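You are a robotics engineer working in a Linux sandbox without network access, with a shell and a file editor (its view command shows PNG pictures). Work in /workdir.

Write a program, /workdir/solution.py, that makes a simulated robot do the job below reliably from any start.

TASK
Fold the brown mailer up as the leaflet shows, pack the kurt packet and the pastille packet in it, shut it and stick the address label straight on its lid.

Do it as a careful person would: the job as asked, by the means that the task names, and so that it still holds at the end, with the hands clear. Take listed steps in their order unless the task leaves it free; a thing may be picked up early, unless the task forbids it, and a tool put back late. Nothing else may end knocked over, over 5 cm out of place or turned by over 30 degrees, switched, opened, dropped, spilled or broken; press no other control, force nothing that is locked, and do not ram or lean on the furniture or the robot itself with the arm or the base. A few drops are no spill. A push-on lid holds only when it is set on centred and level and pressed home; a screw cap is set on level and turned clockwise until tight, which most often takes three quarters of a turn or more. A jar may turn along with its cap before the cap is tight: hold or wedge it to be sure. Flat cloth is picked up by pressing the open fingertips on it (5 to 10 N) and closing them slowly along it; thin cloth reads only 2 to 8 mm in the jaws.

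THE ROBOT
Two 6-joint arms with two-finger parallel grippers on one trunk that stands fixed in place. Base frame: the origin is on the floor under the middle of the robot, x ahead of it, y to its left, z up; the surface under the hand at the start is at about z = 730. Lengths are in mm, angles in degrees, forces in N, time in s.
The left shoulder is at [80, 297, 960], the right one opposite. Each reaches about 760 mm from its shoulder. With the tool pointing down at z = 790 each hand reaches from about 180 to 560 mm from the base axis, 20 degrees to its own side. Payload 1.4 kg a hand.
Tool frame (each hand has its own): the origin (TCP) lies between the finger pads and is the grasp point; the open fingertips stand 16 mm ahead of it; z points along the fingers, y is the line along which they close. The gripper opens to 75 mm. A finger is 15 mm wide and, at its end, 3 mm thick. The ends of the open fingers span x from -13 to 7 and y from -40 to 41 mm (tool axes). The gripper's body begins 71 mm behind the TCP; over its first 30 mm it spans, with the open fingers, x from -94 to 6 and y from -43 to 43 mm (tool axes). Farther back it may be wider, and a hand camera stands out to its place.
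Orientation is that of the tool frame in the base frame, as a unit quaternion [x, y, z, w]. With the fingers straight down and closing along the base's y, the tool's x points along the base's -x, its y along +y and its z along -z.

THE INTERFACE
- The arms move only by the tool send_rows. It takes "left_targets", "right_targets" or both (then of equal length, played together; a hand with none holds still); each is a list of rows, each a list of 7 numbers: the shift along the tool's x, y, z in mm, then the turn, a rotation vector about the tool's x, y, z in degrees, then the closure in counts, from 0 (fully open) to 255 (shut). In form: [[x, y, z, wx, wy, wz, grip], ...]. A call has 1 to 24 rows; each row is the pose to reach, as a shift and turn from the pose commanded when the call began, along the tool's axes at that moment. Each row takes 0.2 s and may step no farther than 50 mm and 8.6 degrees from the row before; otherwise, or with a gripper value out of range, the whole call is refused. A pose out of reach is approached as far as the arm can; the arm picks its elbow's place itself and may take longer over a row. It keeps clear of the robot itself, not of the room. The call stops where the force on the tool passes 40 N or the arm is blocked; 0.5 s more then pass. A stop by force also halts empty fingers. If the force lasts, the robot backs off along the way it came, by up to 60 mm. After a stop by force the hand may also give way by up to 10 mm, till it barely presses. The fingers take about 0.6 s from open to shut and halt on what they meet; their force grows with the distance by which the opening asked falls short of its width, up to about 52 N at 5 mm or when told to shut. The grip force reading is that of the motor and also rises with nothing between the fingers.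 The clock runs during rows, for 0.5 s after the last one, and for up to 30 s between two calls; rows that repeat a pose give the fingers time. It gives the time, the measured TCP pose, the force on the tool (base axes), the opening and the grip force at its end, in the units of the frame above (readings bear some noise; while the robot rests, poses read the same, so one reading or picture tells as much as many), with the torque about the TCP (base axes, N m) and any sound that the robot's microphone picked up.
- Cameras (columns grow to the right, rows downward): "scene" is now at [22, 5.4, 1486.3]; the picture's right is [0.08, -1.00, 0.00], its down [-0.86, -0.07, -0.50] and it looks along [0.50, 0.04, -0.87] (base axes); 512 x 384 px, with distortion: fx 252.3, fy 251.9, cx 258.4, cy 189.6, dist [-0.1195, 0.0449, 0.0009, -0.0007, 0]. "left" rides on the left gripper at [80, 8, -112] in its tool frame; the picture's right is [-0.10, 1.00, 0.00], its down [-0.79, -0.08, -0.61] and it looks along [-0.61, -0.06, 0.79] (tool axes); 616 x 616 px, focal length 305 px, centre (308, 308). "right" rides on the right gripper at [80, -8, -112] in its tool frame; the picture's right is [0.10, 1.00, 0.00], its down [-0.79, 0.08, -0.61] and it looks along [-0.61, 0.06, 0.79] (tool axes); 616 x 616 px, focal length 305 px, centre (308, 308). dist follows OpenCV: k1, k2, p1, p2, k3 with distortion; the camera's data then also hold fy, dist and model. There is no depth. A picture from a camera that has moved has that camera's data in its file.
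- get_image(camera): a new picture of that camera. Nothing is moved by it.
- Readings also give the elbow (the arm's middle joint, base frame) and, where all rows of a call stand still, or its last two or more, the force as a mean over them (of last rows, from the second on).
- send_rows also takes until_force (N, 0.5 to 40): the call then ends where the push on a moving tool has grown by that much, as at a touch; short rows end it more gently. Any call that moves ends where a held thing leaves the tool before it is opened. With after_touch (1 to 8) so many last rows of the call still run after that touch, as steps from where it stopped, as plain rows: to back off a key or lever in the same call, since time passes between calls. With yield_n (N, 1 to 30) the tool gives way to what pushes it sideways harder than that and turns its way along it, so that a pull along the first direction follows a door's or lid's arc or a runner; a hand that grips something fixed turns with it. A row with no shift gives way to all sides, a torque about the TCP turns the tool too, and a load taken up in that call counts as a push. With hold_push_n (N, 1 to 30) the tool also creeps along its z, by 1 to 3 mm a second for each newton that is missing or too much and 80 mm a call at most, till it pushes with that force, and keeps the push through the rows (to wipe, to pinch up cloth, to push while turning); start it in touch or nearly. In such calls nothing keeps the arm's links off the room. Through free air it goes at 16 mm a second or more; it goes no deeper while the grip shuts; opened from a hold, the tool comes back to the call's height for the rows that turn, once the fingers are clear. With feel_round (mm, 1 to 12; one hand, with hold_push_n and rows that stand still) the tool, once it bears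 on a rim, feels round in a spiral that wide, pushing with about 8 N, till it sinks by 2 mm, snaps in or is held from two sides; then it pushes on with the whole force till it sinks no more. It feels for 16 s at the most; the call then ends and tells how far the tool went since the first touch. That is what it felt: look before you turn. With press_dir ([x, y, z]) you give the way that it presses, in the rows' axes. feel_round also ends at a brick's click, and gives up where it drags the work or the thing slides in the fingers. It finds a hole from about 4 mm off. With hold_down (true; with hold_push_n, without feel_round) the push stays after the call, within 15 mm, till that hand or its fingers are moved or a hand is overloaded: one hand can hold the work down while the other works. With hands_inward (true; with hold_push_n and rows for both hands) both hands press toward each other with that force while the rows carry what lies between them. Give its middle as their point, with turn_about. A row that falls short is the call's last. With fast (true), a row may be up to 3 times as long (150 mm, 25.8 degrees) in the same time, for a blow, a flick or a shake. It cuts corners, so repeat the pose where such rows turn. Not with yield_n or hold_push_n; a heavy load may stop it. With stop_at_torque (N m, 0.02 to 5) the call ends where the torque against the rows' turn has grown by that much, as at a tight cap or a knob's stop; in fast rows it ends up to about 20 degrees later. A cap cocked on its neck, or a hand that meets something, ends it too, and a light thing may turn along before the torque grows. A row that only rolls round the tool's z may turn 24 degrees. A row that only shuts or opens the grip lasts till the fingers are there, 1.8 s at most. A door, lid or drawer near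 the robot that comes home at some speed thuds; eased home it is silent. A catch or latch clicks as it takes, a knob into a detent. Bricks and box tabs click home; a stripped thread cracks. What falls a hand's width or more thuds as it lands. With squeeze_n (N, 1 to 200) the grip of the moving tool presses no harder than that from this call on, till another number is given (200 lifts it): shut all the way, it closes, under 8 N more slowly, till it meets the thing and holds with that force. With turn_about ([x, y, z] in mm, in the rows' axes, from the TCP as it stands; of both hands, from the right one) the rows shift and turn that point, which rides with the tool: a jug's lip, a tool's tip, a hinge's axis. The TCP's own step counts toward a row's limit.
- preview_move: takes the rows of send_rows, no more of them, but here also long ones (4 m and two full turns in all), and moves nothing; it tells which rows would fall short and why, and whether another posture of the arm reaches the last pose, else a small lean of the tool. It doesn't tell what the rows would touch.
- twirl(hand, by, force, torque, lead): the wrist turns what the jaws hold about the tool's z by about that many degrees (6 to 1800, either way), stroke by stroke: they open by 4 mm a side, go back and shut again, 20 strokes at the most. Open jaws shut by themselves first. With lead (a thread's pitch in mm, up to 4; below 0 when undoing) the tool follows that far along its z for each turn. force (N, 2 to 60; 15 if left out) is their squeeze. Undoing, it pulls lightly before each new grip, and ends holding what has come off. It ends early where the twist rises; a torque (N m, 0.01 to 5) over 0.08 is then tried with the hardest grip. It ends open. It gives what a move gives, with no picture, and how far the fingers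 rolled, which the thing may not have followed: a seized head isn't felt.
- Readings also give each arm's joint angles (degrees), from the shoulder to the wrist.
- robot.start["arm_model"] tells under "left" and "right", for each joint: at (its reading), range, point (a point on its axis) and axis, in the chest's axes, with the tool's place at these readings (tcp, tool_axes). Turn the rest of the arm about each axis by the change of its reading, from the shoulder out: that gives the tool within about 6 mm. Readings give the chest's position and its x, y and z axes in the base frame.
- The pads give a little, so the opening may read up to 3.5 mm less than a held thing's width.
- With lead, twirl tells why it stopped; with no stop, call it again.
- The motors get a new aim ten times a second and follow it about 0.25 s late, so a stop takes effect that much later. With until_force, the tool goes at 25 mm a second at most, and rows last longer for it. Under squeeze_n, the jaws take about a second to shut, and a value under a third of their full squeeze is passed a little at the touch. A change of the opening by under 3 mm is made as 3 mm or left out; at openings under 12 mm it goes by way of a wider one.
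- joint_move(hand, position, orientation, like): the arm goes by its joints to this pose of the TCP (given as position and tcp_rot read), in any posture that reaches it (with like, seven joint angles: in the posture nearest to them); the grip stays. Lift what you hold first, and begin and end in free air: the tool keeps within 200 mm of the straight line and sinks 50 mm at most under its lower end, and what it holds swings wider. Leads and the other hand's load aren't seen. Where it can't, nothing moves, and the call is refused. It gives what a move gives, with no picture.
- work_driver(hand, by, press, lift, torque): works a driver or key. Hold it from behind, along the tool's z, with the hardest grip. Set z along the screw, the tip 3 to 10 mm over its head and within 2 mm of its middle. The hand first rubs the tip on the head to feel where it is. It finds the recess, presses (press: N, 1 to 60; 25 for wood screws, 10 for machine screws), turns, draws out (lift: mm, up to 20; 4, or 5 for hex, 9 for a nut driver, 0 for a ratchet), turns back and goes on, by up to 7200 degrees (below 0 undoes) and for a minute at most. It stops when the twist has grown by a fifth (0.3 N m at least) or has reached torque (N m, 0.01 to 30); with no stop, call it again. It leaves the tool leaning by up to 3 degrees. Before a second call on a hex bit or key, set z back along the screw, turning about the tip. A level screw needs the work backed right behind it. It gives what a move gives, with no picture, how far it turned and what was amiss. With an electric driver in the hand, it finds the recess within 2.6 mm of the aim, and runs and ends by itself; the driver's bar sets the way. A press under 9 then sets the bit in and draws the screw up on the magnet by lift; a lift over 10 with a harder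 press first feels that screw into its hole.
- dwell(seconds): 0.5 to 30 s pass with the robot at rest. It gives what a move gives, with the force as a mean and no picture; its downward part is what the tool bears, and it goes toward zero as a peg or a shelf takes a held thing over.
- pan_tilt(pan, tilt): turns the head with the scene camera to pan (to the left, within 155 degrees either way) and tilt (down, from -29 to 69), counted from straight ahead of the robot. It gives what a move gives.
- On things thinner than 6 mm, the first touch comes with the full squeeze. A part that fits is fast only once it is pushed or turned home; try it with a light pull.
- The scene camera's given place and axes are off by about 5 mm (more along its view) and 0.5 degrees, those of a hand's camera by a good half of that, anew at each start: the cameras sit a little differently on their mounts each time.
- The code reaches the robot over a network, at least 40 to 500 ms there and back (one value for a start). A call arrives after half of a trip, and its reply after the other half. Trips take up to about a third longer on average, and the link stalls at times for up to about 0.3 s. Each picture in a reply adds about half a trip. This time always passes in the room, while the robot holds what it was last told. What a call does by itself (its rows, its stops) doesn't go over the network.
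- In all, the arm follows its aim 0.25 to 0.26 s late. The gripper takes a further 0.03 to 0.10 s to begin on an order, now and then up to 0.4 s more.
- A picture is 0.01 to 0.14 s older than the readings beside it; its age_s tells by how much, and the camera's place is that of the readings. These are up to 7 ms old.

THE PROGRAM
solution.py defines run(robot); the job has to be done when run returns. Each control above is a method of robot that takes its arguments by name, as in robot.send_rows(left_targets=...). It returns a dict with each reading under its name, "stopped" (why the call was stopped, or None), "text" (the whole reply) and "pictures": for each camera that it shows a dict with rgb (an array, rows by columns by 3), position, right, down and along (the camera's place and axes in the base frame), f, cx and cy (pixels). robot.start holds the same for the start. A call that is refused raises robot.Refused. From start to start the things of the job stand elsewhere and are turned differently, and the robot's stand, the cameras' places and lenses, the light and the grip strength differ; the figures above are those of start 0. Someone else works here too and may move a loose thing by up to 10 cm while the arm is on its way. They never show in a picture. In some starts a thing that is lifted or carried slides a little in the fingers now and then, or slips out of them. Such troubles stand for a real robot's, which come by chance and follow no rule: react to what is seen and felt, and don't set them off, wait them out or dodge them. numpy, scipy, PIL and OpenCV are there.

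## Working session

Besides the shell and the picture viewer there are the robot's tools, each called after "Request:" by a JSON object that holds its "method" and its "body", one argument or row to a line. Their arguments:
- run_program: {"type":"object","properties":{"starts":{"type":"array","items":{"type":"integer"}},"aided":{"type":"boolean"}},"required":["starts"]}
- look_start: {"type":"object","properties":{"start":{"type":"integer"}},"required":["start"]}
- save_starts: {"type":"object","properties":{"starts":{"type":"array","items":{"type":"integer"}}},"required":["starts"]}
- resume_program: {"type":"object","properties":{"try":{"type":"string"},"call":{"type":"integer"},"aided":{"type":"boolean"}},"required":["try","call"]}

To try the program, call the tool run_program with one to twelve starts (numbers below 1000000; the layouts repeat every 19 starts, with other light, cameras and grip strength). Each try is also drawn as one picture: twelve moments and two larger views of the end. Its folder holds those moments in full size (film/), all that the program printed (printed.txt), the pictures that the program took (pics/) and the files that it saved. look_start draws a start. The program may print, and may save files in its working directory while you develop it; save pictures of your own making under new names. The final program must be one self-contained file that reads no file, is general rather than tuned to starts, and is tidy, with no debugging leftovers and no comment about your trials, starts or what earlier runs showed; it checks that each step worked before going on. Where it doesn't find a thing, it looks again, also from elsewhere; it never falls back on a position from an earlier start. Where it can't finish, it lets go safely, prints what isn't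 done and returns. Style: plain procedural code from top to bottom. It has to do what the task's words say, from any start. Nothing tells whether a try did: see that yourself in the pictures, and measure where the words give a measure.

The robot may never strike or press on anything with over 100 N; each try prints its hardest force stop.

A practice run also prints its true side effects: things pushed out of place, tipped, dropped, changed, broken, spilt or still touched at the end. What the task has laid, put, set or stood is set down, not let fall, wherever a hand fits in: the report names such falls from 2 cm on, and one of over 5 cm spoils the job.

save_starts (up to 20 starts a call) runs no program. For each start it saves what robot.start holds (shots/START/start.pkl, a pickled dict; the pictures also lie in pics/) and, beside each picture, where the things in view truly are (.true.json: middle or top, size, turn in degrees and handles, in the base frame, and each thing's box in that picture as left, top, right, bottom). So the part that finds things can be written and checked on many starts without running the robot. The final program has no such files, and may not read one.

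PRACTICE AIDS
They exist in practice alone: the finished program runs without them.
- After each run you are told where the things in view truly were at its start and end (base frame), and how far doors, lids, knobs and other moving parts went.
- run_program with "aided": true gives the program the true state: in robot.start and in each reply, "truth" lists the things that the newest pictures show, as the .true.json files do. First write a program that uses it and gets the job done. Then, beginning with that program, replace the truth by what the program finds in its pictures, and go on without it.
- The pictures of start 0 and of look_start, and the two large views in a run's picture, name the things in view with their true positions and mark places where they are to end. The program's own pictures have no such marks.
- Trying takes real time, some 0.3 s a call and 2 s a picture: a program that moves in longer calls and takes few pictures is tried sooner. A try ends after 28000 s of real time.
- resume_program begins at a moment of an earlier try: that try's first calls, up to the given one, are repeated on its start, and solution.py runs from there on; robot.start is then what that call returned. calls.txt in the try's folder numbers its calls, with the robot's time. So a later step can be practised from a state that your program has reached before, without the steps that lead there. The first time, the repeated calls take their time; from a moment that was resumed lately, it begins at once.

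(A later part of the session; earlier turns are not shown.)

```bash
cd /workdir; cat src/g_fold.py
```

```text
# ---------------------------------------------------------------- creasing

def pin(p, R, load=10):
    """Holds the mailer down with shut fingertips."""
    p = touching(p, R)
    return [way(p + z * UP, R) for z in (10, 4, 0)] + [way(p, R, -press * UP) for press in (2, (2 * load + 6) / 5, (4 * load + 2) / 5, load, load)]


def unpin(h, rise=15):
    at_rest = stay(h, force=(0, 0, 0))
    return [stay(h, force=S.arm[h].force / 2), at_rest, way(at_rest.p + 12 * UP, at_rest.R), way(at_rest.p + rise * UP, at_rest.R, step=45)]


def outward(name):
    return along(*PANELS[name].out)


def finger(R, out, opening):
    """The inner corner of the end of the finger on that side."""
    return vec(4.5, np.sign(R[:, 1] @ out) * opening / 2, 16)


def swung(name, edge, angle, reach=1.0, under=0.0):
    """A point of a panel, a share of the way from its crease to the given edge, with the panel at this angle."""
    panel, edge = PANELS[name], vec(*edge, CARD / 2)
    p = edge - panel.out * ((edge - panel.crease) @ panel.out) * (1 - reach) - under * UP
    return on_panel(name, p, **{name: angle})


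def pry_tuck(x, press):
    """Raises the tuck's edge by friction, far enough for it to stay off the table; False if the finger lost the edge."""
    out, held, holding = outward('tuck'), at(0, 20, CARD), slanted(outward('front'), 35, 12)
    R, start = slanted(out, 12), at(x, 308, 0.5)
    fly({'left': route('left', start + 7 * out + 22 * UP, R, opening=45, point=finger(R, out, 45), over=TABLE + 100),
         'right': route('right', held + 24 * UP, holding, opening=0, over=TABLE + 100)})
    against = pin(held, holding, 12)
    move({'left': [way(start + 7 * out + z * UP, R) for z in (10, 4, 0)] + [way(start + 7 * out, R, -3 * UP, hold=2)], 'right': against})
    floor = np.clip(where('left')[2] - start[2], -5, 5) * UP
    acting = [way(start + floor + gap * out, R, -press * UP - push * out)
              for gap, push in ((4, 2), (2, 3.5), (0, 4.5), (0, 5.5), (0, 6.3), (0, 7), (0, 7.5), (0, 8), (0, 8), (0, 8))]

    def edge(lid):
        return on_panel('tuck', (x, 308, 1), back=min(lid, 9), lid=lid, tuck=min(lid / 4, 4)) + floor

    for a in (0, 0, 0.15, 0.3, 0.6, 1, 1.4, 2, 2.7, 3.5, 4.5, 5.5, 6.5, 7.7, 9, 11, 13, 15, 17, 19, 21, 23, 24, 24):
        radial = unit(edge(a) - on_panel('lid', (x, 127, 1), back=min(a, 9)))
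        acting.append(way(edge(a), R, -8 * radial + min(1.3, a / 6) * np.cross(along(1, 0, 0), radial)))
    move({'left': acting, 'right': [way(against[-1].p, holding, -12 * UP + max(0, -w.force @ out - 2.5) * out) for w in acting]})
    overrun = (edge(24) - where('left')) @ radial;say('  overrun',overrun.round())
    move({'left': [way(edge(18), R, -4 * radial), way(edge(12), R, -1 * radial), way(edge(7) + 8 * out, R), way(edge(6) + 30 * out, R)],
          'right': [way(against[-1].p, holding, -12 * UP + push * out) for push in (1, 0)]})
    return overrun < 20


def break_back():
    """Gets a finger under the raised tuck and lifts it till the back wall's crease gives."""
    out = outward('tuck')
    R = slanted(out, 45, 10)
    edge = on_panel('tuck', (0, 308, 0), back=1, lid=6, tuck=1) if S.box['lid'] < 3 else on_panel('tuck', (0, 308, 0))
    below = edge - min(20, 0.5 * (edge[2] - TABLE)) * UP
    ways = [way(below + 27 * out + 28 * UP, R, opening=75, point=finger(R, out, 75), swing=8), way(below + 17 * out + 7 * UP, R),
            way(below + 10 * out, R, hold=1), way(below - 5 * out, R, step=8), way(below - 25 * out + 8 * UP, R, 0.5 * UP, step=10)]
    for a in (9, 14, 20, 27, 34, 41, 48, 48, 48, 36, 24, 14):
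        ways.append(way(on_panel('tuck', (0, 280, 0), back=max(a, S.box['back']), lid=8, tuck=0), R, 1.2 * UP))
    move({'left': ways + [way(ways[-1].p + 50 * out, R), way(ways[-1].p + 50 * out + 30 * UP, R, opening=0, point=TIP)]})


def tuck_height():
    return on_panel('tuck', (0, 308, 0))[2] - TABLE


def lift_lid_end(least):
    """Creases the blank's back so far that the tuck stands this high off the table."""
    out = outward('tuck')
    for x, press in ((0, 1.8), (-25, 2.6), (25, 1.3), (0, 2.2), (-25, 3.2), (25, 1.8), (0, 2.6), (0, 1.5)):
        try:
            if tuck_height() > 13:
                R, held, holding = slanted(out, 45, 10), at(0, 20, CARD), slanted(-out, 35, 12)
                fly({'left': route('left', at(0, 365, 90), R, opening=75, over=TABLE + 130),
                     'right': route('right', held + 24 * UP, holding, opening=0, over=TABLE + 100)})
                move({'right': pin(held, holding, 12)})
                break_back()
            elif pry_tuck(x, press):
                break_back()
            move({'right': unpin('right', 60)})
        except Stopped:
            recover()
        look({'back': 12, 'lid': 6}, {'back': 1, 'lid': 3}, x=10, y=10)
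        if tuck_height() > least:
            return
        if not is_at(S.first_place, 2) and tuck_height() < 35:
            drag_blank(S.first_place)
    raise GiveUp('the lid could not be lifted off the table')


def beside(h, name, edge, backward):
    """The route that lays an open finger next to a flat panel's edge."""
    out = outward(name)
    R, p = slanted(out, 45, backward), swung(name, edge, 0) + 14 * out + (5.5 + backward / 6) * UP
    return route(h, p + 20 * UP, R, opening=75, point=finger(R, out, 75), over=TABLE + 100) + [way(p + 6 * UP, R), way(p, R)]


def slip_under(h, name, far=34):
    now, out = stay(h), outward(name)
    move({h: [way(now.p - 18 * out + UP, now.R, step=9), way(now.p - far * out + 5 * UP, now.R, step=9, hold=1)]})


def felt_angle(h, name):
    """The angle round a panel's crease at which the fingertip stands."""
    panel = PANELS[name]
    p = apply(inverse(frames(S.box)[panel.parent]), where(h)) - panel.crease
    return np.degrees(np.arctan2(p[2], p @ panel.out))


def raise_front():
    """Tips the blank by pressing its lid down, gets a finger under the front wall and bends it over."""
    out, edge, holding = outward('front'), (30, -126.3), slanted(outward('back'), 35, 12)
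    fly({'left': route('left', on_panel('lid', (0, 215, 30)), holding, opening=0, over=TABLE + 130), 'right': beside('right', 'front', edge, 10)})
    move({'left': [way(at(0, 215, 25), holding, step=15)] + pin(at(0, 215, CARD), holding, 4)})
    slip_under('right', 'front')
    move({'left': unpin('left', 25) + [way(at(0, 205, 90), holding, step=20), way(at(30, 8, 60), holding, step=45), way(at(30, 8, 25), holding)]
          + pin(at(30, 8, CARD), holding, 14)})
    R = stay('right').R

    def at_angle(a, push):
        return way(swung('front', edge, a, 0.82, 1.5), R, frames({**S.box, 'front': a})['front'][:3, 2] * push)

    ways = [way(stay('right').p, R, 1.75 * (UP - out), opening=w, point=finger(R, out, w)) for w in (59, 42, 26)]
    ways += [at_angle(a, push) for a, push in ((22, 4.2), (30, 5.6), (40, 7), (50, 7))]
    for push in (7, 9, 11):
        move({'right': ways + [at_angle(55, push)] * 2})
        ways = [];say('  felt',felt_angle('right', 'front').round())
        if felt_angle('right', 'front') > 58:
            break
    ways = [at_angle(a, np.interp(a, (90, 135), (4.5, 7))) for a in (70, 81, 92, 103, 114, 125, 136, 136, 136)]
    ways += [at_angle(a, push) for a, push in ((120, 2.8), (104, 0.7), (88, 0), (72, 0), (58, 0))]
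    move({'right': ways + [way(ways[-1].p + 30 * (out + UP), R), way(ways[-1].p + 30 * out + 70 * UP, R)]})
    move({'left': unpin('left', 90)})


def stand_lid_up():
    """Pinches the tuck and swings lid and back wall up together, keeping them taut."""
    out, start = outward('back'), dict(S.box)
    held, holding = at(0, 10, CARD), slanted(-out, 22, 12)

    def on_tuck(back, y=274.0, push=0.0, pull=0.0, **more):
        left = np.interp(back, (start['back'], 60), (1, 0))
        bends = {'back': back, 'lid': start['lid'] * left - 4 * (1 - left), 'tuck': start['tuck'] * left}
        T = frames({**S.box, **bends})['tuck']
        R = slanted(out, min(66, 90 - sum(bends.values())), np.interp(S.box['y'], (-10, 90), (20, 42)))
        return way(apply(T, (-5, y, CARD / 2)), R, push * T[:3, 2] + pull * T[:3, 1], swing=8.3, step=45, **more)

    first = on_tuck(start['back'], 335)
    fly({'left': route('left', first.p, first.R, opening=60, over=TABLE + 150),
         'right': route('right', held + 24 * UP, holding, opening=0, over=TABLE + 100)})
    ways = [on_tuck(start['back'], 305), on_tuck(start['back'], hold=1), on_tuck(start['back'], opening=0, hold=3)]
    move({'left': ways, 'right': pin(held, holding, 14)})
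    check_grip('left', CARD)
    ways = [on_tuck(a, push=1.8, pull=np.interp(a, (45, 70), (3.5, 0))) for a in np.r_[start['back'] + 2, np.arange(start['back'] + 6, 98, 7), 98]]
    ways += [on_tuck(a) for a in (90, 78, 66, 56)]
    move({'left': ways + [on_tuck(52, opening=60, hold=2), on_tuck(52, 310), on_tuck(52, 345)]})
    move({'right': unpin('right', 60)})


def raise_back():
    """Bends the back wall far over with shut fingertips, so that it stays well up."""
    out, start = outward('back'), S.box['back']
    backward = np.interp(S.box['y'], (-10, 90), (20, 36))
    R, held, holding = slanted(out, 63, backward), at(0, -18, CARD), slanted(-out, 18, 12)

    def behind(back, push=0.0):
        T = frames({**S.box, 'back': back})['back']
        return way(apply(T, (0, 114, -4)), slanted(out, np.interp(back, (55, 90), (63, 52)), backward), push * T[:3, 2], step=45)

    fly({'left': [way(at(0, 320, 170), stay('left').R, opening=0, step=45), way(at(0, 300, 70), R, step=45, swing=14), way(at(0, 220, 30), R, step=45)],
         'right': route('right', held + 24 * UP, holding, opening=0)})
    ways = [way(at(0, y, z), R) for y, z in ((200, 24), (180, 20), (165, 18), (150, 16), (140, 16), (130, 16), (121, 17), (113, 18))]
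    ways += [behind(a, np.interp(a, (start, 110, 126), (1, 4.2, 7.5))) for a in np.r_[np.linspace(start + 4, 126, 9), 126, 126]]
    ways += [behind(a, push) for a, push in ((112, 3), (95, 1), (75, 0), (55, 0))]
    against = pin(held, holding, 14)
    against += [way(against[-1].p, holding, against[-1].force + max(0, -w.force @ out - 3) * out) for w in ways[8:]]
    move({'left': ways + [way(at(0, 170, 60), R), way(at(0, 290, 150), R, step=45)], 'right': against})
    move({'right': unpin('right', 90)})


def ready(h):
    """The route to a place beside the mailer from which the hand's camera sees it."""
    return route(h, at(200 * ACROSS[h], -30, 150), slanted(outward(h + ' outer'), 20, 5), over=TABLE + 130)


def front_grip(h, place=None, angle=85, x=35):
    """Where a hand pinches the upright front wall with the mailer at this place."""
    box = {**S.box, **dict(zip(PLACE, place_of(S.box) if place is None else place)), 'front': angle}
    return apply(frames(box)['front'], (x * ACROSS[h], -104, CARD / 2)), rz(box['yaw']) @ rx(85 - angle) @ rz(90 - 90 * SIDE[h]) @ ry(-23) @ DOWN


def take_front(h, others, **grip):
    """Pinches the front wall and draws it upright; a second try reaches for a wall that leans farther out."""
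    p, R = front_grip(h, **grip)
    for out, dip in ((12, 2), (22, 15)):
        start = p + out * outward('front') - dip * UP
        fly({h: route(h, start + (45 + dip) * UP, R, opening=70, over=TABLE + 135), **others})
        move({h: [way(start + 15 * UP, R), way(start, R, hold=1), way(p, R, opening=0, hold=3)]})
        if holds(h, CARD):
            return
        move({h: [way(p, R, opening=30, hold=1), way(p + 50 * UP, R)]})
        others = {}
    raise Stopped('the front wall was missed')


def leave_front(h, p, spring=6):
    R, aside = stay(h).R, p + spring * outward('front')
    return [way(p, R), way(aside, R, opening=50, hold=2), way(aside - 60 * R[:, 2], R)]


def slide_to(h, goal):
    """Takes the mailer by its front wall and slides it to another place."""
    take_front(h, {OTHER[h]: ready(OTHER[h])} if abs(wrap(goal[2] - S.box['yaw'])) < 30 else {}, angle=90, x=55)
    path = best_path(outline(S.box), place_of(S.box), goal, held=True)
    length = max(abs(path[-1, 2] - path[0, 2]) / 6, np.linalg.norm(path[-1, :2] - path[0, :2]) / 20)
    places = [[np.interp(t, np.linspace(0, 1, len(path)), c) for c in path.T] for t in eased(length, 1)]
    move({h: [way(*front_grip(h, place, 90, 55), step=45, swing=8.3) for place in places + places[-1:]]})
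    S.box.update(zip(PLACE, goal))
    move({h: leave_front(h, stay(h).p, 9)})
    fly({h: ready(h) for h in SIDE})


def bring_to(h, goal):
    """Slides the mailer to this place till a look shows it there."""
    for _ in range(4):
        before = dict(zip(PLACE, place_of(S.box)))
        try:
            slide_to(h, goal)
        except Stopped:
            recover()
        look({**dict(zip(PLACE, goal)), 'front': 69}, before, x=12, y=12, yaw=6)
        if is_at(goal, 1.3):
            return
    raise GiveUp('the mailer would not slide into place')


def carry_round():
    """Turns the mailer so that its sides point to the two arms."""
    R = front_grip('left')[1]
    fly({'right': rest('right'), 'left': [way(at(0, 290, 150), stay('left').R), way(at(-20, 280, 255), R, step=45, swing=14),
                                          way(at(-35, 170, 255), R, step=60), way(at(-35, -40, 130), R, step=70)]})
    bring_to('left', S.place_for['right'])


def pushing(p, R, way_on):
    """Where the shut fingertips are when their end touches p on its way in this direction."""
    return p + 5.5 * R[:, 0] - way_on * (abs(way_on @ R) @ (8, 3, 0))


def ear_ways(h, wall):
    """Ways for shut fingertips that get behind an ear and bend it far in; its wall gives as it is pushed."""
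    name, out, back = '%s %s ear' % (h, wall), outward(h + ' outer'), wall == 'back'
    ways = []
    for a, push in ((-40, 0), (-24, 0), (-8, 0.3), (8, 1.2), *((a, 2.1) for a in range(22, 62, 13)), *((a, 1.7) for a in range(75, 168, 14)),
                    (168, 2.5), (168, 2.5), (146, 0.5), (121, 0), (96, 0), (71, 0)):
        R = slanted(out, np.interp(a, (20, 90), (45, 30)), np.interp(a, (20, 110), (5, 15) if back else (14, 8)))
        T = frames({**S.box, name: a, wall: S.box[wall] + 8 * push * cos(a)})[name]
        p = apply(T, (ACROSS[h] * np.interp(a, (40, 100), (133, 140)), 93 if back else -93, 0))
        ways.append(way(np.maximum(pushing(p, R, T[:3, 2]), touching(vec(p[0], p[1], TABLE + 7), R) * UP - (999, 999, 0)), R, push * T[:3, 2]))
    return ways


def across(h, x, z, y=-10):
    """A point so far out toward this hand's side, and so high."""
    return at(ACROSS[h] * x, y, z)


def fold_ears(h):
    """Bends in those ears of a side that still stand out while the other hand holds the base down."""
    other, out = OTHER[h], outward(h + ' outer')
    held, holding = across(h, 15, CARD), slanted(-out, 25, 12)
    for k, wall in enumerate(wall for wall in ('front', 'back') if S.box['%s %s ear' % (h, wall)] < 60):
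        ways = ear_ways(h, wall)
        routes = {h: route(h, ways[0].p + 45 * out + 25 * UP, ways[0].R, opening=0, over=TABLE + 120)}
        fly(routes if k else {**routes, other: route(other, held + 24 * UP, holding, opening=0, over=TABLE + 120)})
        ways = ([way(ways[0].p + 45 * out + 4 * UP, ways[0].R, hold=1), way(ways[0].p + 20 * out + 2 * UP, ways[0].R)] + ways
                + [way(ways[-1].p + 60 * UP + 15 * out, ways[-1].R)])
        move({h: ways} if k else {h: ways, other: pin(held, holding, 14)})
    move({other: unpin(other, 100)})
    fly({side: ready(side) for side in SIDE})


def raise_side(h):
    """Lifts the mailer by its front wall to get a finger under a side flap, sets it down and bends the flap upright."""
    other, outer, edge, out = OTHER[h], h + ' outer', (ACROSS[h] * 229.3, -10), outward(h + ' outer')
    take_front(other, {h: beside(h, outer, edge, 28)})
    p, R = front_grip(other)
    move({other: way(p + 42 * UP + 8 * outward('back'), R, step=15)})
    slip_under(h, outer, 28)
    under = stay(h)
    ways = [way(under.p, under.R, opening=w, point=finger(under.R, out, w)) for w in (68, 61, 54, 47, 40, 40, 40, 40)]
    for a, push in ((14, 1), (22, 1.7), *((a, 2) for a in range(32, 93, 10)), (98, 2), (98, 2), (85, 1), (70, 0.3), (55, 0), (40, 0), (28, 0)):
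        ways.append(way(swung(outer, edge, a, 0.83, 1.5), under.R, push * (cos(a) * UP - sin(a) * out)))
    move({h: ways + [way(ways[-1].p + 50 * out + 15 * UP, under.R), way(ways[-1].p + 60 * out + 80 * UP, under.R)],
          other: [way(p + z * UP, R) for z in (24, 12, 6, 3, 0)] + [way(p, R, -press * UP) for press in (2, 5, 8)]})
    move({other: [way(p, R, -3 * UP)] + leave_front(other, p)})


def hold_ends(h):
    """Pinches a back ear and bears down on it till the back wall is upright; the fingers then lie on the front ear and keep that wall up too."""
    other, name, start, out = OTHER[h], h + ' back ear', S.box['back'], outward(h + ' outer')
    backward = np.interp(reach_to(h, across(h, 95, 0, 60)), (455, 505), (6, 22))

    def on_ear(back, press=0.0, above=0.0, **more):
        share = np.interp(back, (start, 90), (0, 1))
        p = on_panel(name, (ACROSS[h] * 146, 97, CARD / 2), **{'back': back, name: 88})
        to_crease = unit(np.cross(out, np.cross(at(0, 64, 0) - p, out)))
        return way(p + above * UP, slanted(out, -2, backward + (58 - backward) * share), press * (0.8 * (1 - share) * (to_crease + UP) - UP), **more)

    first = on_ear(start, above=50)
    take_front(other, {h: route(h, first.p, first.R, opening=36, over=TABLE + 120)}, angle=90, x=50)
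    move({h: [on_ear(start, above=15), on_ear(start, hold=1), on_ear(start, opening=0, hold=4)], other: stay(other, force=-3 * UP)}, squeeze_n=10)
    check_grip(h, CARD)
    move({h: [on_ear(start, 4)] + [on_ear(a, 8) for a in np.linspace(start, 92, 8)] + [on_ear(92, 10, hold=2)]})
    move({h: stay(h, hold=1), other: stay(other)}, squeeze_n=200)
    move({other: leave_front(other, stay(other).p, 0)})
    S.box.update({'front': 88, 'back': 88, name: 90})


def roll_over(h, ease):
    """Pushes a side flap upright and over the ears with one finger, backs its wall with the other and pinches it shut."""
    other, outer, top, inner, out = OTHER[h], h + ' outer', h + ' top', h + ' inner', outward(h + ' outer')

    def straddle(wall, bend, inward, down, clear=0.0):
        first = min(0.75 * bend, 90)
        T = frames({**S.box, outer: wall, top: first, inner: bend - first})
        outside = apply(T[outer], (ACROSS[h] * 147, 28, -np.interp(bend, (60, 100), (9, 0))))
        inside = apply(T[inner], (ACROSS[h] * np.interp(bend, (50, 110), (197, 210)), 28, -clear))
        span = inside - outside
        outward_lean = np.clip(np.degrees(np.arctan2(span[2], -span @ out)), 0, np.interp(wall, (30, 58), (40, 56)))
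        R = slanted(out, outward_lean, np.interp(bend, (100, 160), (30, 48)))
        closing = R[:, 1] * np.sign(-R[:, 1] @ out)
        opening = span @ closing if bend > 40 else np.interp(wall, (50, 88), (30, 56))
        return way(inside - closing * opening / 2, R, -inward * out - down * UP, opening=min(75, opening), point=TIP, swing=8.3)

    bent = S.box[top] + S.box[inner]
    if bent < 60:
        steps = [(30, 0, 0, 0, 8), (44, 0, 0.1, -0.1), (58, 0, 0.6, -0.4), (72, 2, 1.2, -0.4), (84, 4, 1.8, -0.2), (91, 8, 3, 0.3),
                 (92, 20, 4.4, 1.6), (92, 32, 5, 3), (92, 44, 4.6, 4.1), (92, 56, 3.7, 4.6), (92, 68, 2.8, 4.4), *[(91, 80, 2, 4.2)] * 4, (91, 92, 1.7, 4)]
    else:
        steps = [(wall, min(bent, 104), push, 0, 14) for wall, push in ((35, 0), (50, 0.5), (62, 1.5), (74, 2.3), (84, 2.8), (91, 3), (91, 3))]
    steps += [(90, 104, 1.4, 4.5), (90, 116, 1.2, 5.8), (90, 126, 1, 7), (90, 134, 1, 7.5), (90, 142, 1, 7.5), (90, 150, 1, 7), (90, 162, 1.2, 5), (90, 174, 1.5, 3)]
    ways = [straddle(*step) for step in steps]
    fly({h: route(h, ways[0].p + 45 * out + 25 * UP, ways[0].R, opening=ways[0].opening, over=TABLE + 150)})
    ways += [way(ways[-1].p, ways[-1].R, -3 * UP, opening=0, hold=2)]
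    held = stay(other)
    easing = np.interp(np.arange(-len(ways), 0), (-15, -12), (0, 1)) * ease
    others = [way(held.p + 6 * e * UP, held.R, held.force * (1 - e) - 0.8 * (w.force @ out) * out) for e, w in zip(easing, ways)]
    for a, b in zip(SPLIT, SPLIT[1:]):
        move({h: ways[a:b], other: others[a:b]});fine(h,'roll')
    check_grip(h, 9)
    S.box.update({outer: 90, top: 85, inner: 93})


def drop_tabs(h):
    """Keeps a light pinch on the rolled wall and presses on its ridge with the palm till the tabs click."""
    def pressing(press, backward=51, **more):
        return way(across(h, 95, 67, -35), slanted(outward(h + ' outer'), -1, backward), -press * UP, point=PALM, **more)

    hardest = 20
    for squeeze in (4, 7, 3, 5):
        move({h: stay(h, hold=1)}, squeeze_n=squeeze);fine(h,'eased')
        move({h: [pressing(press) for press in (4, 9, 13, 17, hardest)] + [pressing(hardest, backward) for backward in (53, 55, 55)]});fine(h,'pressed%d'%hardest);say(S.clicks,S.last[h+'_ft_force'])
        if S.clicks >= 2:
            S.locked.add(h)
            break
        hardest += np.clip(33 - np.linalg.norm(S.last[h + '_ft_force']), 0, 4)
        move({h: [pressing(10, 55), pressing(3, 53), pressing(3, hold=1)]}, squeeze_n=200);fine(h,'again')
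    last = stay(h)
    move({h: [way(last.p, last.R, -10 * UP), way(last.p, last.R, -3 * UP, opening=24, hold=1)] + [way(last.p + z * UP, last.R) for z in (10, 75)]}, squeeze_n=200);fine(h,'let go')


def take_side(h):
    """Pinches a rolled side wall."""
    R, p = slanted(outward(h + ' outer'), 0, 22), across(h, 95, 40)
    fly({h: route(h, p - 65 * R[:, 2], R, opening=40)})
    move({h: [way(p, R, step=20, hold=1), way(p, R, opening=0, hold=3)]})
    check_grip(h, 9)


def slide_by_side(goal, press):
    """Slides the mailer, pinched by its left wall, to this place and bears down on it there."""
    start, R, ways = place_of(S.box), stay('left').R, []
    for t in eased(max(np.linalg.norm((goal - start)[:2]) / 20, abs(goal[2] - start[2]) / 5), 1):
        S.box.update(zip(PLACE, start + t * (goal - start)))
        ways.append(way(across('left', 95, 40), rz(t * (goal[2] - start[2])) @ R))
    move({'left': ways + [way(ways[-1].p, ways[-1].R, -share * press * UP) for share in (0, 0.4, 1)]})


def lock_side(h):
    S.clicks = 0
    roll_over(h, h == 'left')
    drop_tabs(h)


def lock_left_side():
    hold_ends('right');S.only='^[FB]|^[oit]L';brief('held')
    lock_side('left')
    held = stay('right')
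    move({'right': [way(held.p, held.R, opening=30, hold=2)] + [way(held.p - 50 * held.R[:, 2] + z * UP, held.R) for z in (25, 90)]})
    fly({h: ready(h) for h in SIDE})
    S.box.update(front=87, back=89)


def lock_right_side():
    """Takes the mailer by its rolled side to where the other side has room, and from there to its place for packing."""
    take_side('left')
    slide_by_side(S.place_for['right'], 10)
    look(x=8, y=8, yaw=4, holding=True)
    lock_side('right')
    fly({'right': route('right', vec(410, -170, TABLE + 160), slanted(own_side('right'), 20, 5), over=TABLE + 130)})
    slide_by_side(vec(463, 40, -90), 0)
    held = stay('left')
    move({'left': [way(held.p, held.R, opening=36, hold=2), way(held.p - 75 * held.R[:, 2], held.R)]})
    fly({h: ready(h) for h in SIDE})
```

```bash
cd /workdir; cat src/h_pack.py src/j_run.py; cat exp.py
```

```text
# ---------------------------------------------------------------- packing and shutting

def packet_grip(name):
    """The best grip across a packet's width, a little short of its middle, and the room that it has."""
    packet, other = S.things[name], S.things[PACKETS[1 - PACKETS.index(name)]]
    near = np.vstack([laid(outline(S.box), place_of(S.box)), laid(np.mgrid[-25:26:25, -50:51:20].reshape(2, -1).T, np.r_[other.top[:2], other.yaw])])
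    fingers = laid(np.mgrid[-45:46:90, -30:31:15].reshape(2, -1).T, np.r_[packet.top[:2], packet.yaw])
    grips = []
    for heading in packet.yaw + vec(90, -90):
        for angle in (25, 12):
            R = lean(heading, angle)
            p = touching(np.r_[packet.top[:2] + 10 * vec(cos(heading), sin(heading)), TABLE + 3], R)
            grips.append((p, R, min(15, cKDTree(near).query(fingers)[0].min() - 20, *(room('left', p + z * UP, R, 75) for z in (10, 90)))))
    return max(grips, key=lambda grip: grip[2])


def take_packet(name):
    """Grips a packet and lifts it, first sliding it to where there is room for that; False if it isn't held then."""
    size = LOOKS[name].width
    seek(name, 'left')
    for _ in range(3):
        p, R, spare = packet_grip(name)
        if spare > 0:
            break
        shove(name, parking_spot(name, laid(outline(S.box, [(x, y) for x in (-150, -200) for y in (-60, 0, 60)]), place_of(S.box)), True)[0])
    fly({'left': route('left', p + 40 * UP, R, opening=75, over=TABLE + 100)})
    move({'left': [way(p + 15 * UP, R), way(p, R, step=8, hold=1), way(p, R, opening=0, hold=5)]}, squeeze_n=25)
    say('  grip', width('left'), p, S.last['left_gripper_force'])
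    move({'left': [way(p + 10 * UP, R), way(p + 95 * UP, R, hold=1)]})
    return abs(width('left') - size) < 7


def put_packet(name, x):
    R, size = lean(S.box['yaw'] - 90, np.degrees(np.arccos(-stay('left').R[2, 2]))), LOOKS[name].width
    p = touching(at(x, -4, CARD + 3), R)
    move({'left': route('left', at(-210, -35, 100), R)[:-1] + [way(at(x, -20, 100), R, step=40), way(at(x, -9, 85), R, hold=1)]})
    move({'left': [way(at(x, -4, 60), R, step=15), way(p + 8 * UP, R, step=15), way(p, R, step=4), way(p, R, -3 * UP, hold=1)]})
    say('  at release', width('left'))
    move({'left': [way(p, R, opening=size + 8, hold=2), way(p + 30 * UP, R, step=15), way(at(x, -20, 115), R, hold=1)]}, squeeze_n=200)


def redness_inside():
    """The redness over the mailer's floor, beyond that of the table, in squares of 4 mm."""
    view, spots = take_view('scene'), np.insert(np.mgrid[-80:81:4, -35:56:4].reshape(2, -1).T, 2, 23, axis=1)
    return sample(view.red, pixels(view, camera_pose(view), on_panel('base', spots))) - table_colour(view)[0]


def pack_both():
    """Lays the packets side by side in the mailer; the pale one and the red one must then show on its brown floor."""
    floor = np.median(redness_inside())
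    for name, x, change in zip(PACKETS, (-29, 33), (-0.33, 0.45)):
        for _ in range(4):
            try:
                if take_packet(name):
                    put_packet(name, x)
                else:
                    move({'left': stay('left', opening=75, hold=2)}, squeeze_n=200)
            except Stopped:
                recover()
            fly({'left': [way(at(-200, -40, 130), stay('left').R, step=60)]})
            look()
            area = 16 * ((redness_inside() - floor) / change > 1).sum();say('  area', name, area, truth().get(name))
            if area > 2200:
                S.things[name] = SimpleNamespace(top=at(x, 6, CARD + LOOKS[name].height), yaw=S.box['yaw'])
                break
        else:
            raise GiveUp('the %s is not in the mailer' % name)


def on_flap(name, p, toward, camera, **angles):
    """A pinch at this point of a panel, with the fingers along one way in the panel and the camera to another."""
    T = frames({**S.box, **angles})[name]
    return apply(T, (*p, CARD / 2)), T[:3, :3] @ tool(toward, np.cross(toward, camera))


def on_wing(h, wing, lid, clear=0.0, down=0.0, **more):
    s = ACROSS[h]
    p, R = on_flap(h + ' wing', (s * 127, 208), vec(-s * sin(37), -cos(37), 0), vec(s, 0, 0), lid=lid, **{h + ' wing': wing})
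    return way(p - clear * R[:, 2], R, -down * UP, swing=8.3, **more)


def leave_wing(h, lid):
    last = on_wing(h, 84, lid - 8, 50)
    return [on_wing(h, 84, lid, down=2), on_wing(h, 84, lid, opening=24, hold=2), on_wing(h, 86, lid - 3, 28), last,
            way(last.p + along(60 * ACROSS[h], 0, 20), last.R)]


def fold_wings():
    """Pinches both wings of the lid, turns them in and lowers the lid till they are between the side walls."""
    start, bent = S.box['lid'], {h: min(S.box[h + ' wing'], 70) for h in SIDE}
    first = {h: on_wing(h, bent[h], start) for h in SIDE}
    fly({h: route(h, w.p + along(55 * ACROSS[h] * cos(bent[h]), -55 * sin(bent[h]), 10), w.R, opening=50) for h, w in first.items()})
    move({h: [on_wing(h, bent[h], start, hold=1), on_wing(h, bent[h], start, opening=0, hold=3)] for h in SIDE})
    for h in SIDE:
        check_grip(h, CARD)
    move({h: [on_wing(h, a, 0, down=1.5) for a in np.linspace(bent[h] + 4, 94, 14)] + [on_wing(h, 94, 0, down=2, hold=1)] for h in SIDE})
    move({h: [on_wing(h, 94, a, down=np.interp(a, (0, 25), (2, 4))) for a in (4, 9, 14, 19, 24, 29, 34, 38, 42, 42)] for h in SIDE})
    S.box.update({'lid': 42, 'left wing': 88, 'right wing': 88})


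def by_tuck(skew, tuck, lid=42, clear=0.0, force=(0, 0, 0), **more):
    """The right hand's pinch on its end of the tuck."""
    p, R = on_flap('tuck', (62, 284), vec(-sin(skew), -cos(skew), 0), vec(-1, 0, 0), lid=lid, tuck=tuck)
    return way(p - clear * R[:, 2], R, along(*force), swing=8.3, **more)


def take_tuck(skew, tuck, lid):
    first = by_tuck(skew, tuck, lid, 70)
    fly({'right': route('right', first.p, first.R, opening=70)})
    move({'right': [by_tuck(skew, tuck, lid, 30), by_tuck(skew, tuck, lid, hold=1), by_tuck(skew, tuck, lid, opening=0, hold=3)]})
    check_grip('right', CARD)


def leave_tuck(skew, tuck, lid):
    return [by_tuck(skew, tuck, lid), by_tuck(skew, tuck, lid, opening=45, hold=2), by_tuck(skew, tuck, lid, 70)]


def bend_tuck():
    """The right hand goes over from its wing to the tuck, bends it as far as the wrist goes and draws the lid down by it."""
    def farthest(skew):
        return next(a for a in range(0, 71, 2) if a == 70 or margin_of('right', by_tuck(skew, a, 38)) < 4)

    skew = max(range(56, 79, 2), key=farthest)
    most = farthest(skew);say('  most',most,skew)
    move({'right': leave_wing('right', 42), 'left': [on_wing('left', 90, 42, down=4), on_wing('left', 87, 42, down=6)]})
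    take_tuck(skew, 0, 42)
    move({'left': leave_wing('left', 42), 'right': [by_tuck(skew, 0, force=(0, 0, -1.5))]})
    ways = [by_tuck(skew, a, np.interp(a, (0, 30), (42, 38)), force=(0, min(a / 30, 0.7), -0.7)) for a in np.r_[np.linspace(4, most, 9), most, most]]
    ways += [by_tuck(skew, tuck, lid, force=(0, 0, -down))
             for tuck, lid, down in ((most - 10, 40, 1), (36, 45, 2), (29, 51, 2.5), (22, 57, 3), (17, 61, 3), (17, 61, 3), (21, 55, 1), (23, 47, 0))]
    move({'right': ways + leave_tuck(skew, 22, 43)})


def reopen():
    """Lifts a lid that has come down with its tuck outside half way again."""
    lid = S.box['lid']
    skew = max(range(56, 79, 2), key=lambda skew: margin_of('right', by_tuck(skew, 90 - lid, lid)))
    take_tuck(skew, 90 - lid, lid)
    move({'right': [by_tuck(skew, 45, 45)] + leave_tuck(skew, 50, 38)})


def upright(h, forward, aside):
    """A tool that closes from the mailer's front to its back; its top leans to the front and to its own side."""
    return turn(along(forward, 0, 0)) @ lean(S.box['yaw'] + 90 + 90 * SIDE[h], aside)


def leaning_apart(ways_for):
    """The least turn of the hands away from each other that keeps the arms apart on their ways."""
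    return next((apart for apart in range(0, 12, 2) if gap_on(ways_for(apart)) > 25), 12)


def curl_tuck():
    """The sloping back of one hand's fingers bends the tuck far under; the other hand's fingers back the lid's hinge."""
    def on_edge(tuck, push=0.0, clear=0.0):
        slope = np.interp(S.box['lid'] + tuck, (105, 130, 165), (42, 35, 10))
        R, normal = turn(along(42 - slope, 0, 0)) @ turn(along(0, 12, 0)) @ rz(S.box['yaw'] + 90) @ DOWN, along(0, cos(slope), -sin(slope))
        back = np.interp(tuck, (20, 50, 124), (20, 25, 19))
        return way(on_panel('tuck', (3, 308, 0), tuck=tuck) - clear * normal, R, push * normal, point=(-9 - 0.81 * back, 0, 16 - back))

    def behind(apart, push=0.0, clear=0.0):
        return way(at(-2 * clear, 80 + 0.7 * clear, 48 + clear), upright('left', 0, 38) @ rz(-apart), push * along(0, -1, -0.6), point=TIP)

    def bending(apart):
        steps = [(25, 1), (32, 3.5), (40, 5.2), (48, 6.5), (56, 6.8), (65, 5.8), (75, 4.8), (85, 4.2), (95, 3.9), (105, 3.8), (115, 3.9),
                 (124, 4), (124, 4), (124, 4), (110, 2.3), (92, 1), (74, 0), (60, 0)]
        return {'right': [on_edge(*step) for step in steps], 'left': [behind(apart, 0.45 * push) for _, push in steps]}

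    start, apart = min(S.box['tuck'], 25), leaning_apart(bending);say('  apart',apart)
    first, backing = on_edge(start, clear=30), behind(apart).R
    fly({'right': route('right', first.p, first.R, opening=0, point=first.point, over=TABLE + 225),
         'left': route('left', at(-120, 92, 92), backing, opening=0)})
    move({'left': [behind(apart, clear=clear) for clear in (20, 10, 4, 0)], 'right': [on_edge(start, clear=clear) for clear in (30, 30, 18, 9, 3, 0)]})
    move(bending(apart))
    move({'right': [on_edge(55, clear=12), on_edge(45, clear=35)], 'left': [behind(apart, clear=8), way(at(-40, 82, 100), backing)]})


def on_lid(lid, down=0.0, forward=0.0, clear=0.0, apart=0.0):
    """The left hand's shut fingertips on the middle of the lid."""
    T, R = frames({**S.box, 'lid': lid})['lid'], upright('left', -apart * np.interp(lid, (50, 70), (0.7, 0)), 38)
    return way(pushing(apply(T, (-8, 189, -clear)), R, T[:3, 2]), R, along(0, -forward, -down), point=TIP)


def tuck_in():
    """One hand keeps the tuck bent under while the other lowers the lid, till the tuck is behind the front wall."""
    def on_tuck(apart, lid, tuck, push=0.0, draw=0.0, clear=0.0):
        T, R = frames({**S.box, 'lid': lid, 'tuck': tuck})['tuck'], upright('right', np.clip(lid + tuck - 100, 18 + apart, 48), 18)
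        return way(pushing(apply(T, (5, 290, -clear)), R, T[:3, 2]), R, push * T[:3, 2] + draw * T[:3, 1], swing=8.3, point=TIP)

    def lowering(apart):
        steps = [(44, 62, 0, 0, 1.5, 0.5), (44, 72, 1.2, 0, 2.5, 1), (45, 84, 2.3, 0, 3.5, 1.6), (46, 96, 3.3, 0, 4.2, 2.2),
                 (47, 107, 4.2, 0, 4.6, 2.6), (49, 116, 4.8, 0.3, 5.2, 3), (52, 119, 5, 1, 5.5, 3), (56, 119, 5, 1.2, 5.5, 2.8),
                 (61, 118, 5, 1.2, 5.5, 2.6), (66, 117, 4.8, 1.2, 5.4, 2.4), *[(70, 115, 4.6, 1.2, 5.2, 2.2)] * 2, *[(71, 114, 4.6, 1, 5.5, 2.2)] * 2]
        return {'right': [on_tuck(apart, *step[:4]) for step in steps], 'left': [on_lid(step[0], *step[4:], apart=apart) for step in steps]}

    start, apart = S.box['lid'], leaning_apart(lowering);say('  apart',apart)
    first, above = on_tuck(apart, start, 58, clear=30), on_lid(start, clear=40, apart=apart)
    fly({'right': route('right', first.p, first.R, opening=0, over=first.p[2]), 'left': route('left', above.p, above.R, opening=0, over=above.p[2])})
    move({'left': [on_lid(start, clear=clear, apart=apart) for clear in (25, 10, 3)],
          'right': [on_tuck(apart, start, 58, clear=clear) for clear in (20, 10, 3)]})
    move(lowering(apart))
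    last = on_tuck(0, 69, 98)
    move({'right': [on_tuck(0, 70, 105, 2), last, way(last.p + along(0, -15, 6), last.R), way(last.p + along(30, -50, 50), last.R)],
          'left': [on_lid(*step) for step in ((72, 5.5, 1.2), (73, 5.5, 0.5), (74, 6), (75, 7))]})


def press_home():
    if not S.arm['left'].force.any():
        above = on_lid(75, clear=25)
        fly({'left': route('left', above.p, above.R, opening=0) + [on_lid(75, clear=8)]})
    move({'left': [on_lid(*step) for step in ((78, 8), (82, 9), (86, 10), (90, 11), *[(90, 13)] * 4)]})
    move({'left': unpin('left', 70)})
    fly({h: ready(h) for h in SIDE})


# ---------------------------------------------------------------- the job

def attempt(step, outcomes, least, tries=3, **spread):
    """Does a step till a look shows that no angle is less than its least; outcomes holds the angles that it may leave."""
    for _ in range(tries):
        before = {name: S.box[name] for name in outcomes[0]}
        try:
            step()
        except Stopped as e:
            recover();say('  FAILED',e)
        look(*outcomes, before, **spread)
        if all(S.box[name] >= angle for name, angle in least.items()):
            return True
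        say('  FAILED', {name: round(S.box[name]) for name in least})
    return False


def insist(done, trouble):
    if not done:
        raise GiveUp(trouble)


def front_wall_up():
    for least in (52, 62, 68):
        lift_lid_end(least)
        if attempt(raise_front, [{'front': 68}], {'front': 55}, 1 + (least == 68), front=6, lid=3):
            return
    raise GiveUp('the front wall stays down')


def back_wall_up():
    insist(attempt(stand_lid_up, [{'back': 38, 'lid': 5}], {'back': 26}, tuck=2), 'the lid stays down')
    insist(attempt(raise_back, [{'back': 47, 'lid': 2}], {'back': 39}, tuck=2) or S.box['back'] > 33, 'the back wall stays down')


def ears_and_side_up(h):
    ears, outer = [h + ' front ear', h + ' back ear'], h + ' outer'
    outcomes = [{**dict(zip(ears, angles)), 'front': 52, 'back': 34} for angles in ((87, 87), (87, 0), (0, 87))]
    insist(attempt(lambda: fold_ears(h), outcomes, dict.fromkeys(ears, 60)), 'an ear stays out')
    S.box.update(dict.fromkeys(ears, 87))
    insist(attempt(lambda: raise_side(h), [{outer: 39, 'front': 68, 'back': 39}], {outer: 24}, x=8, y=8), 'a side wall stays down')


def lock(h, step):
    names = [h + ' outer', h + ' top', h + ' inner', 'front', 'back']
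    rolled, sprung = (90, 85, 93, 87, 89), (50, 33, 70, 68, 42) if h == 'left' else (50, 33, 70, 87, 89)
    for _ in range(4):
        before = [S.box[name] for name in names]
        try:
            step()
        except Stopped as e:
            recover();say('  FAILED',e)
        look(*(dict(zip(names, angles)) for angles in (rolled, sprung, before)), x=8, y=8, yaw=4)
        if h in S.locked and S.box[h + ' outer'] > 80:
            S.box.update(zip(names, rolled))
            return
        S.locked.discard(h);say('  FAILED lock')
    raise GiveUp('a side wall would not lock')


def wings_and_tuck():
    names = ['left wing', 'right wing', 'lid', 'tuck']
    outcomes = [dict(zip(names, angles)) for angles in ((87, 87, 41, 20), (55, 55, 10, 0))]
    insist(attempt(lambda: (fold_wings(), bend_tuck()), outcomes, dict(zip(names, (70, 70, 28))), x=8, y=8, yaw=4), 'the wings are not between the walls')
    S.box.update(dict.fromkeys(names[:2], 87))


def lid_shut():
    outcomes = [{'lid': 90, 'tuck': 89}, {'lid': 63, 'tuck': 57}]
    for _ in range(4):
        if 50 < S.box['lid'] < 73:
            attempt(reopen, [{'lid': 40, 'tuck': 55}], {'lid': 0}, 1)
        if S.box['tuck'] < 45:
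            insist(attempt(curl_tuck, [{'tuck': 61, 'lid': 37}], {'tuck': 45}), 'the tuck stays straight')
        if attempt(lambda: (S.box['lid'] > 73 or tuck_in(), press_home()), outcomes, {'lid': 84, 'tuck': 75}, 1, x=8, y=8, yaw=4):
            S.box.update(outcomes[0])
            return
    raise GiveUp('the lid would not shut')


def label_on():
    for _ in range(3):
        grip = take_label()
        look(holding=True)
        lay_label(grip)
        fly({h: ready(h) for h in SIDE})
        look(x=8, y=8)
        if label_shows():
            press_label()
            return
    raise GiveUp('the label could not be taken')


def hands_clear():
    fly({h: rest(h) for h in SIDE});lab('end')
    insist(label_shows(), 'the label is not on the lid')


STAGES = (('laying the blank ready', get_ready),
          ('raising the front wall', front_wall_up),
          ('raising the back wall', back_wall_up),
          ('turning the mailer', carry_round),
          ('folding the right ears and side', lambda: ears_and_side_up('right')),
          ('sliding the mailer over', lambda: bring_to('right', S.place_for['left'])),
          ('folding the left ears and side', lambda: ears_and_side_up('left')),
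          ('locking the left side', lambda: lock('left', lock_left_side)),
          ('locking the right side', lambda: lock('right', lock_right_side)),
          ('packing', pack_both),
          ('folding the wings and the tuck', wings_and_tuck),
          ('shutting the lid', lid_shut),
          ('sticking the label on', label_on),
          ('the last check', hands_clear))


def do(stage):
    try:
        stage()
    except Stopped as e:
        recover();say('  FAILED stage',e)
        stage()


def run(robot):
    begin(robot)
    for k, (_, stage) in enumerate(STAGES):
        try:
            do(stage)
        except (GiveUp, robot.Refused) as trouble:
            recover()
            print('Gave up: %s. Not done: %s.' % (trouble, ', '.join(name for name, _ in STAGES[k:])))
            return
    print('The mailer is folded, packed, shut and labelled.')

NAMES='ready front back carry sideR shift sideL lockL lockR pack wings shut label clear'.split()
STEPS=[(n,f) for n,(_,f) in zip(NAMES,STAGES)]
TRACE={}
SPLIT=[0,9,-6,99]
STOP={}
def work():
    for k,(name,f) in enumerate(STEPS):
        if k<getattr(S,'stage',0): continue
        S.trace=TRACE.get(name,0);S.only=None
        do(f);S.stage=k+1;checkpoint(name);say('   ',str(angles()).replace("'",'').replace(': ',''))
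        if STOP.get(start_no())==name: return
def run(robot):
    begin(robot);restore(robot)
    try: work()
    except (GiveUp,robot.Refused) as e: say('GAVE UP',e,S.last['time_s'],S.last.get('stopped'))
```

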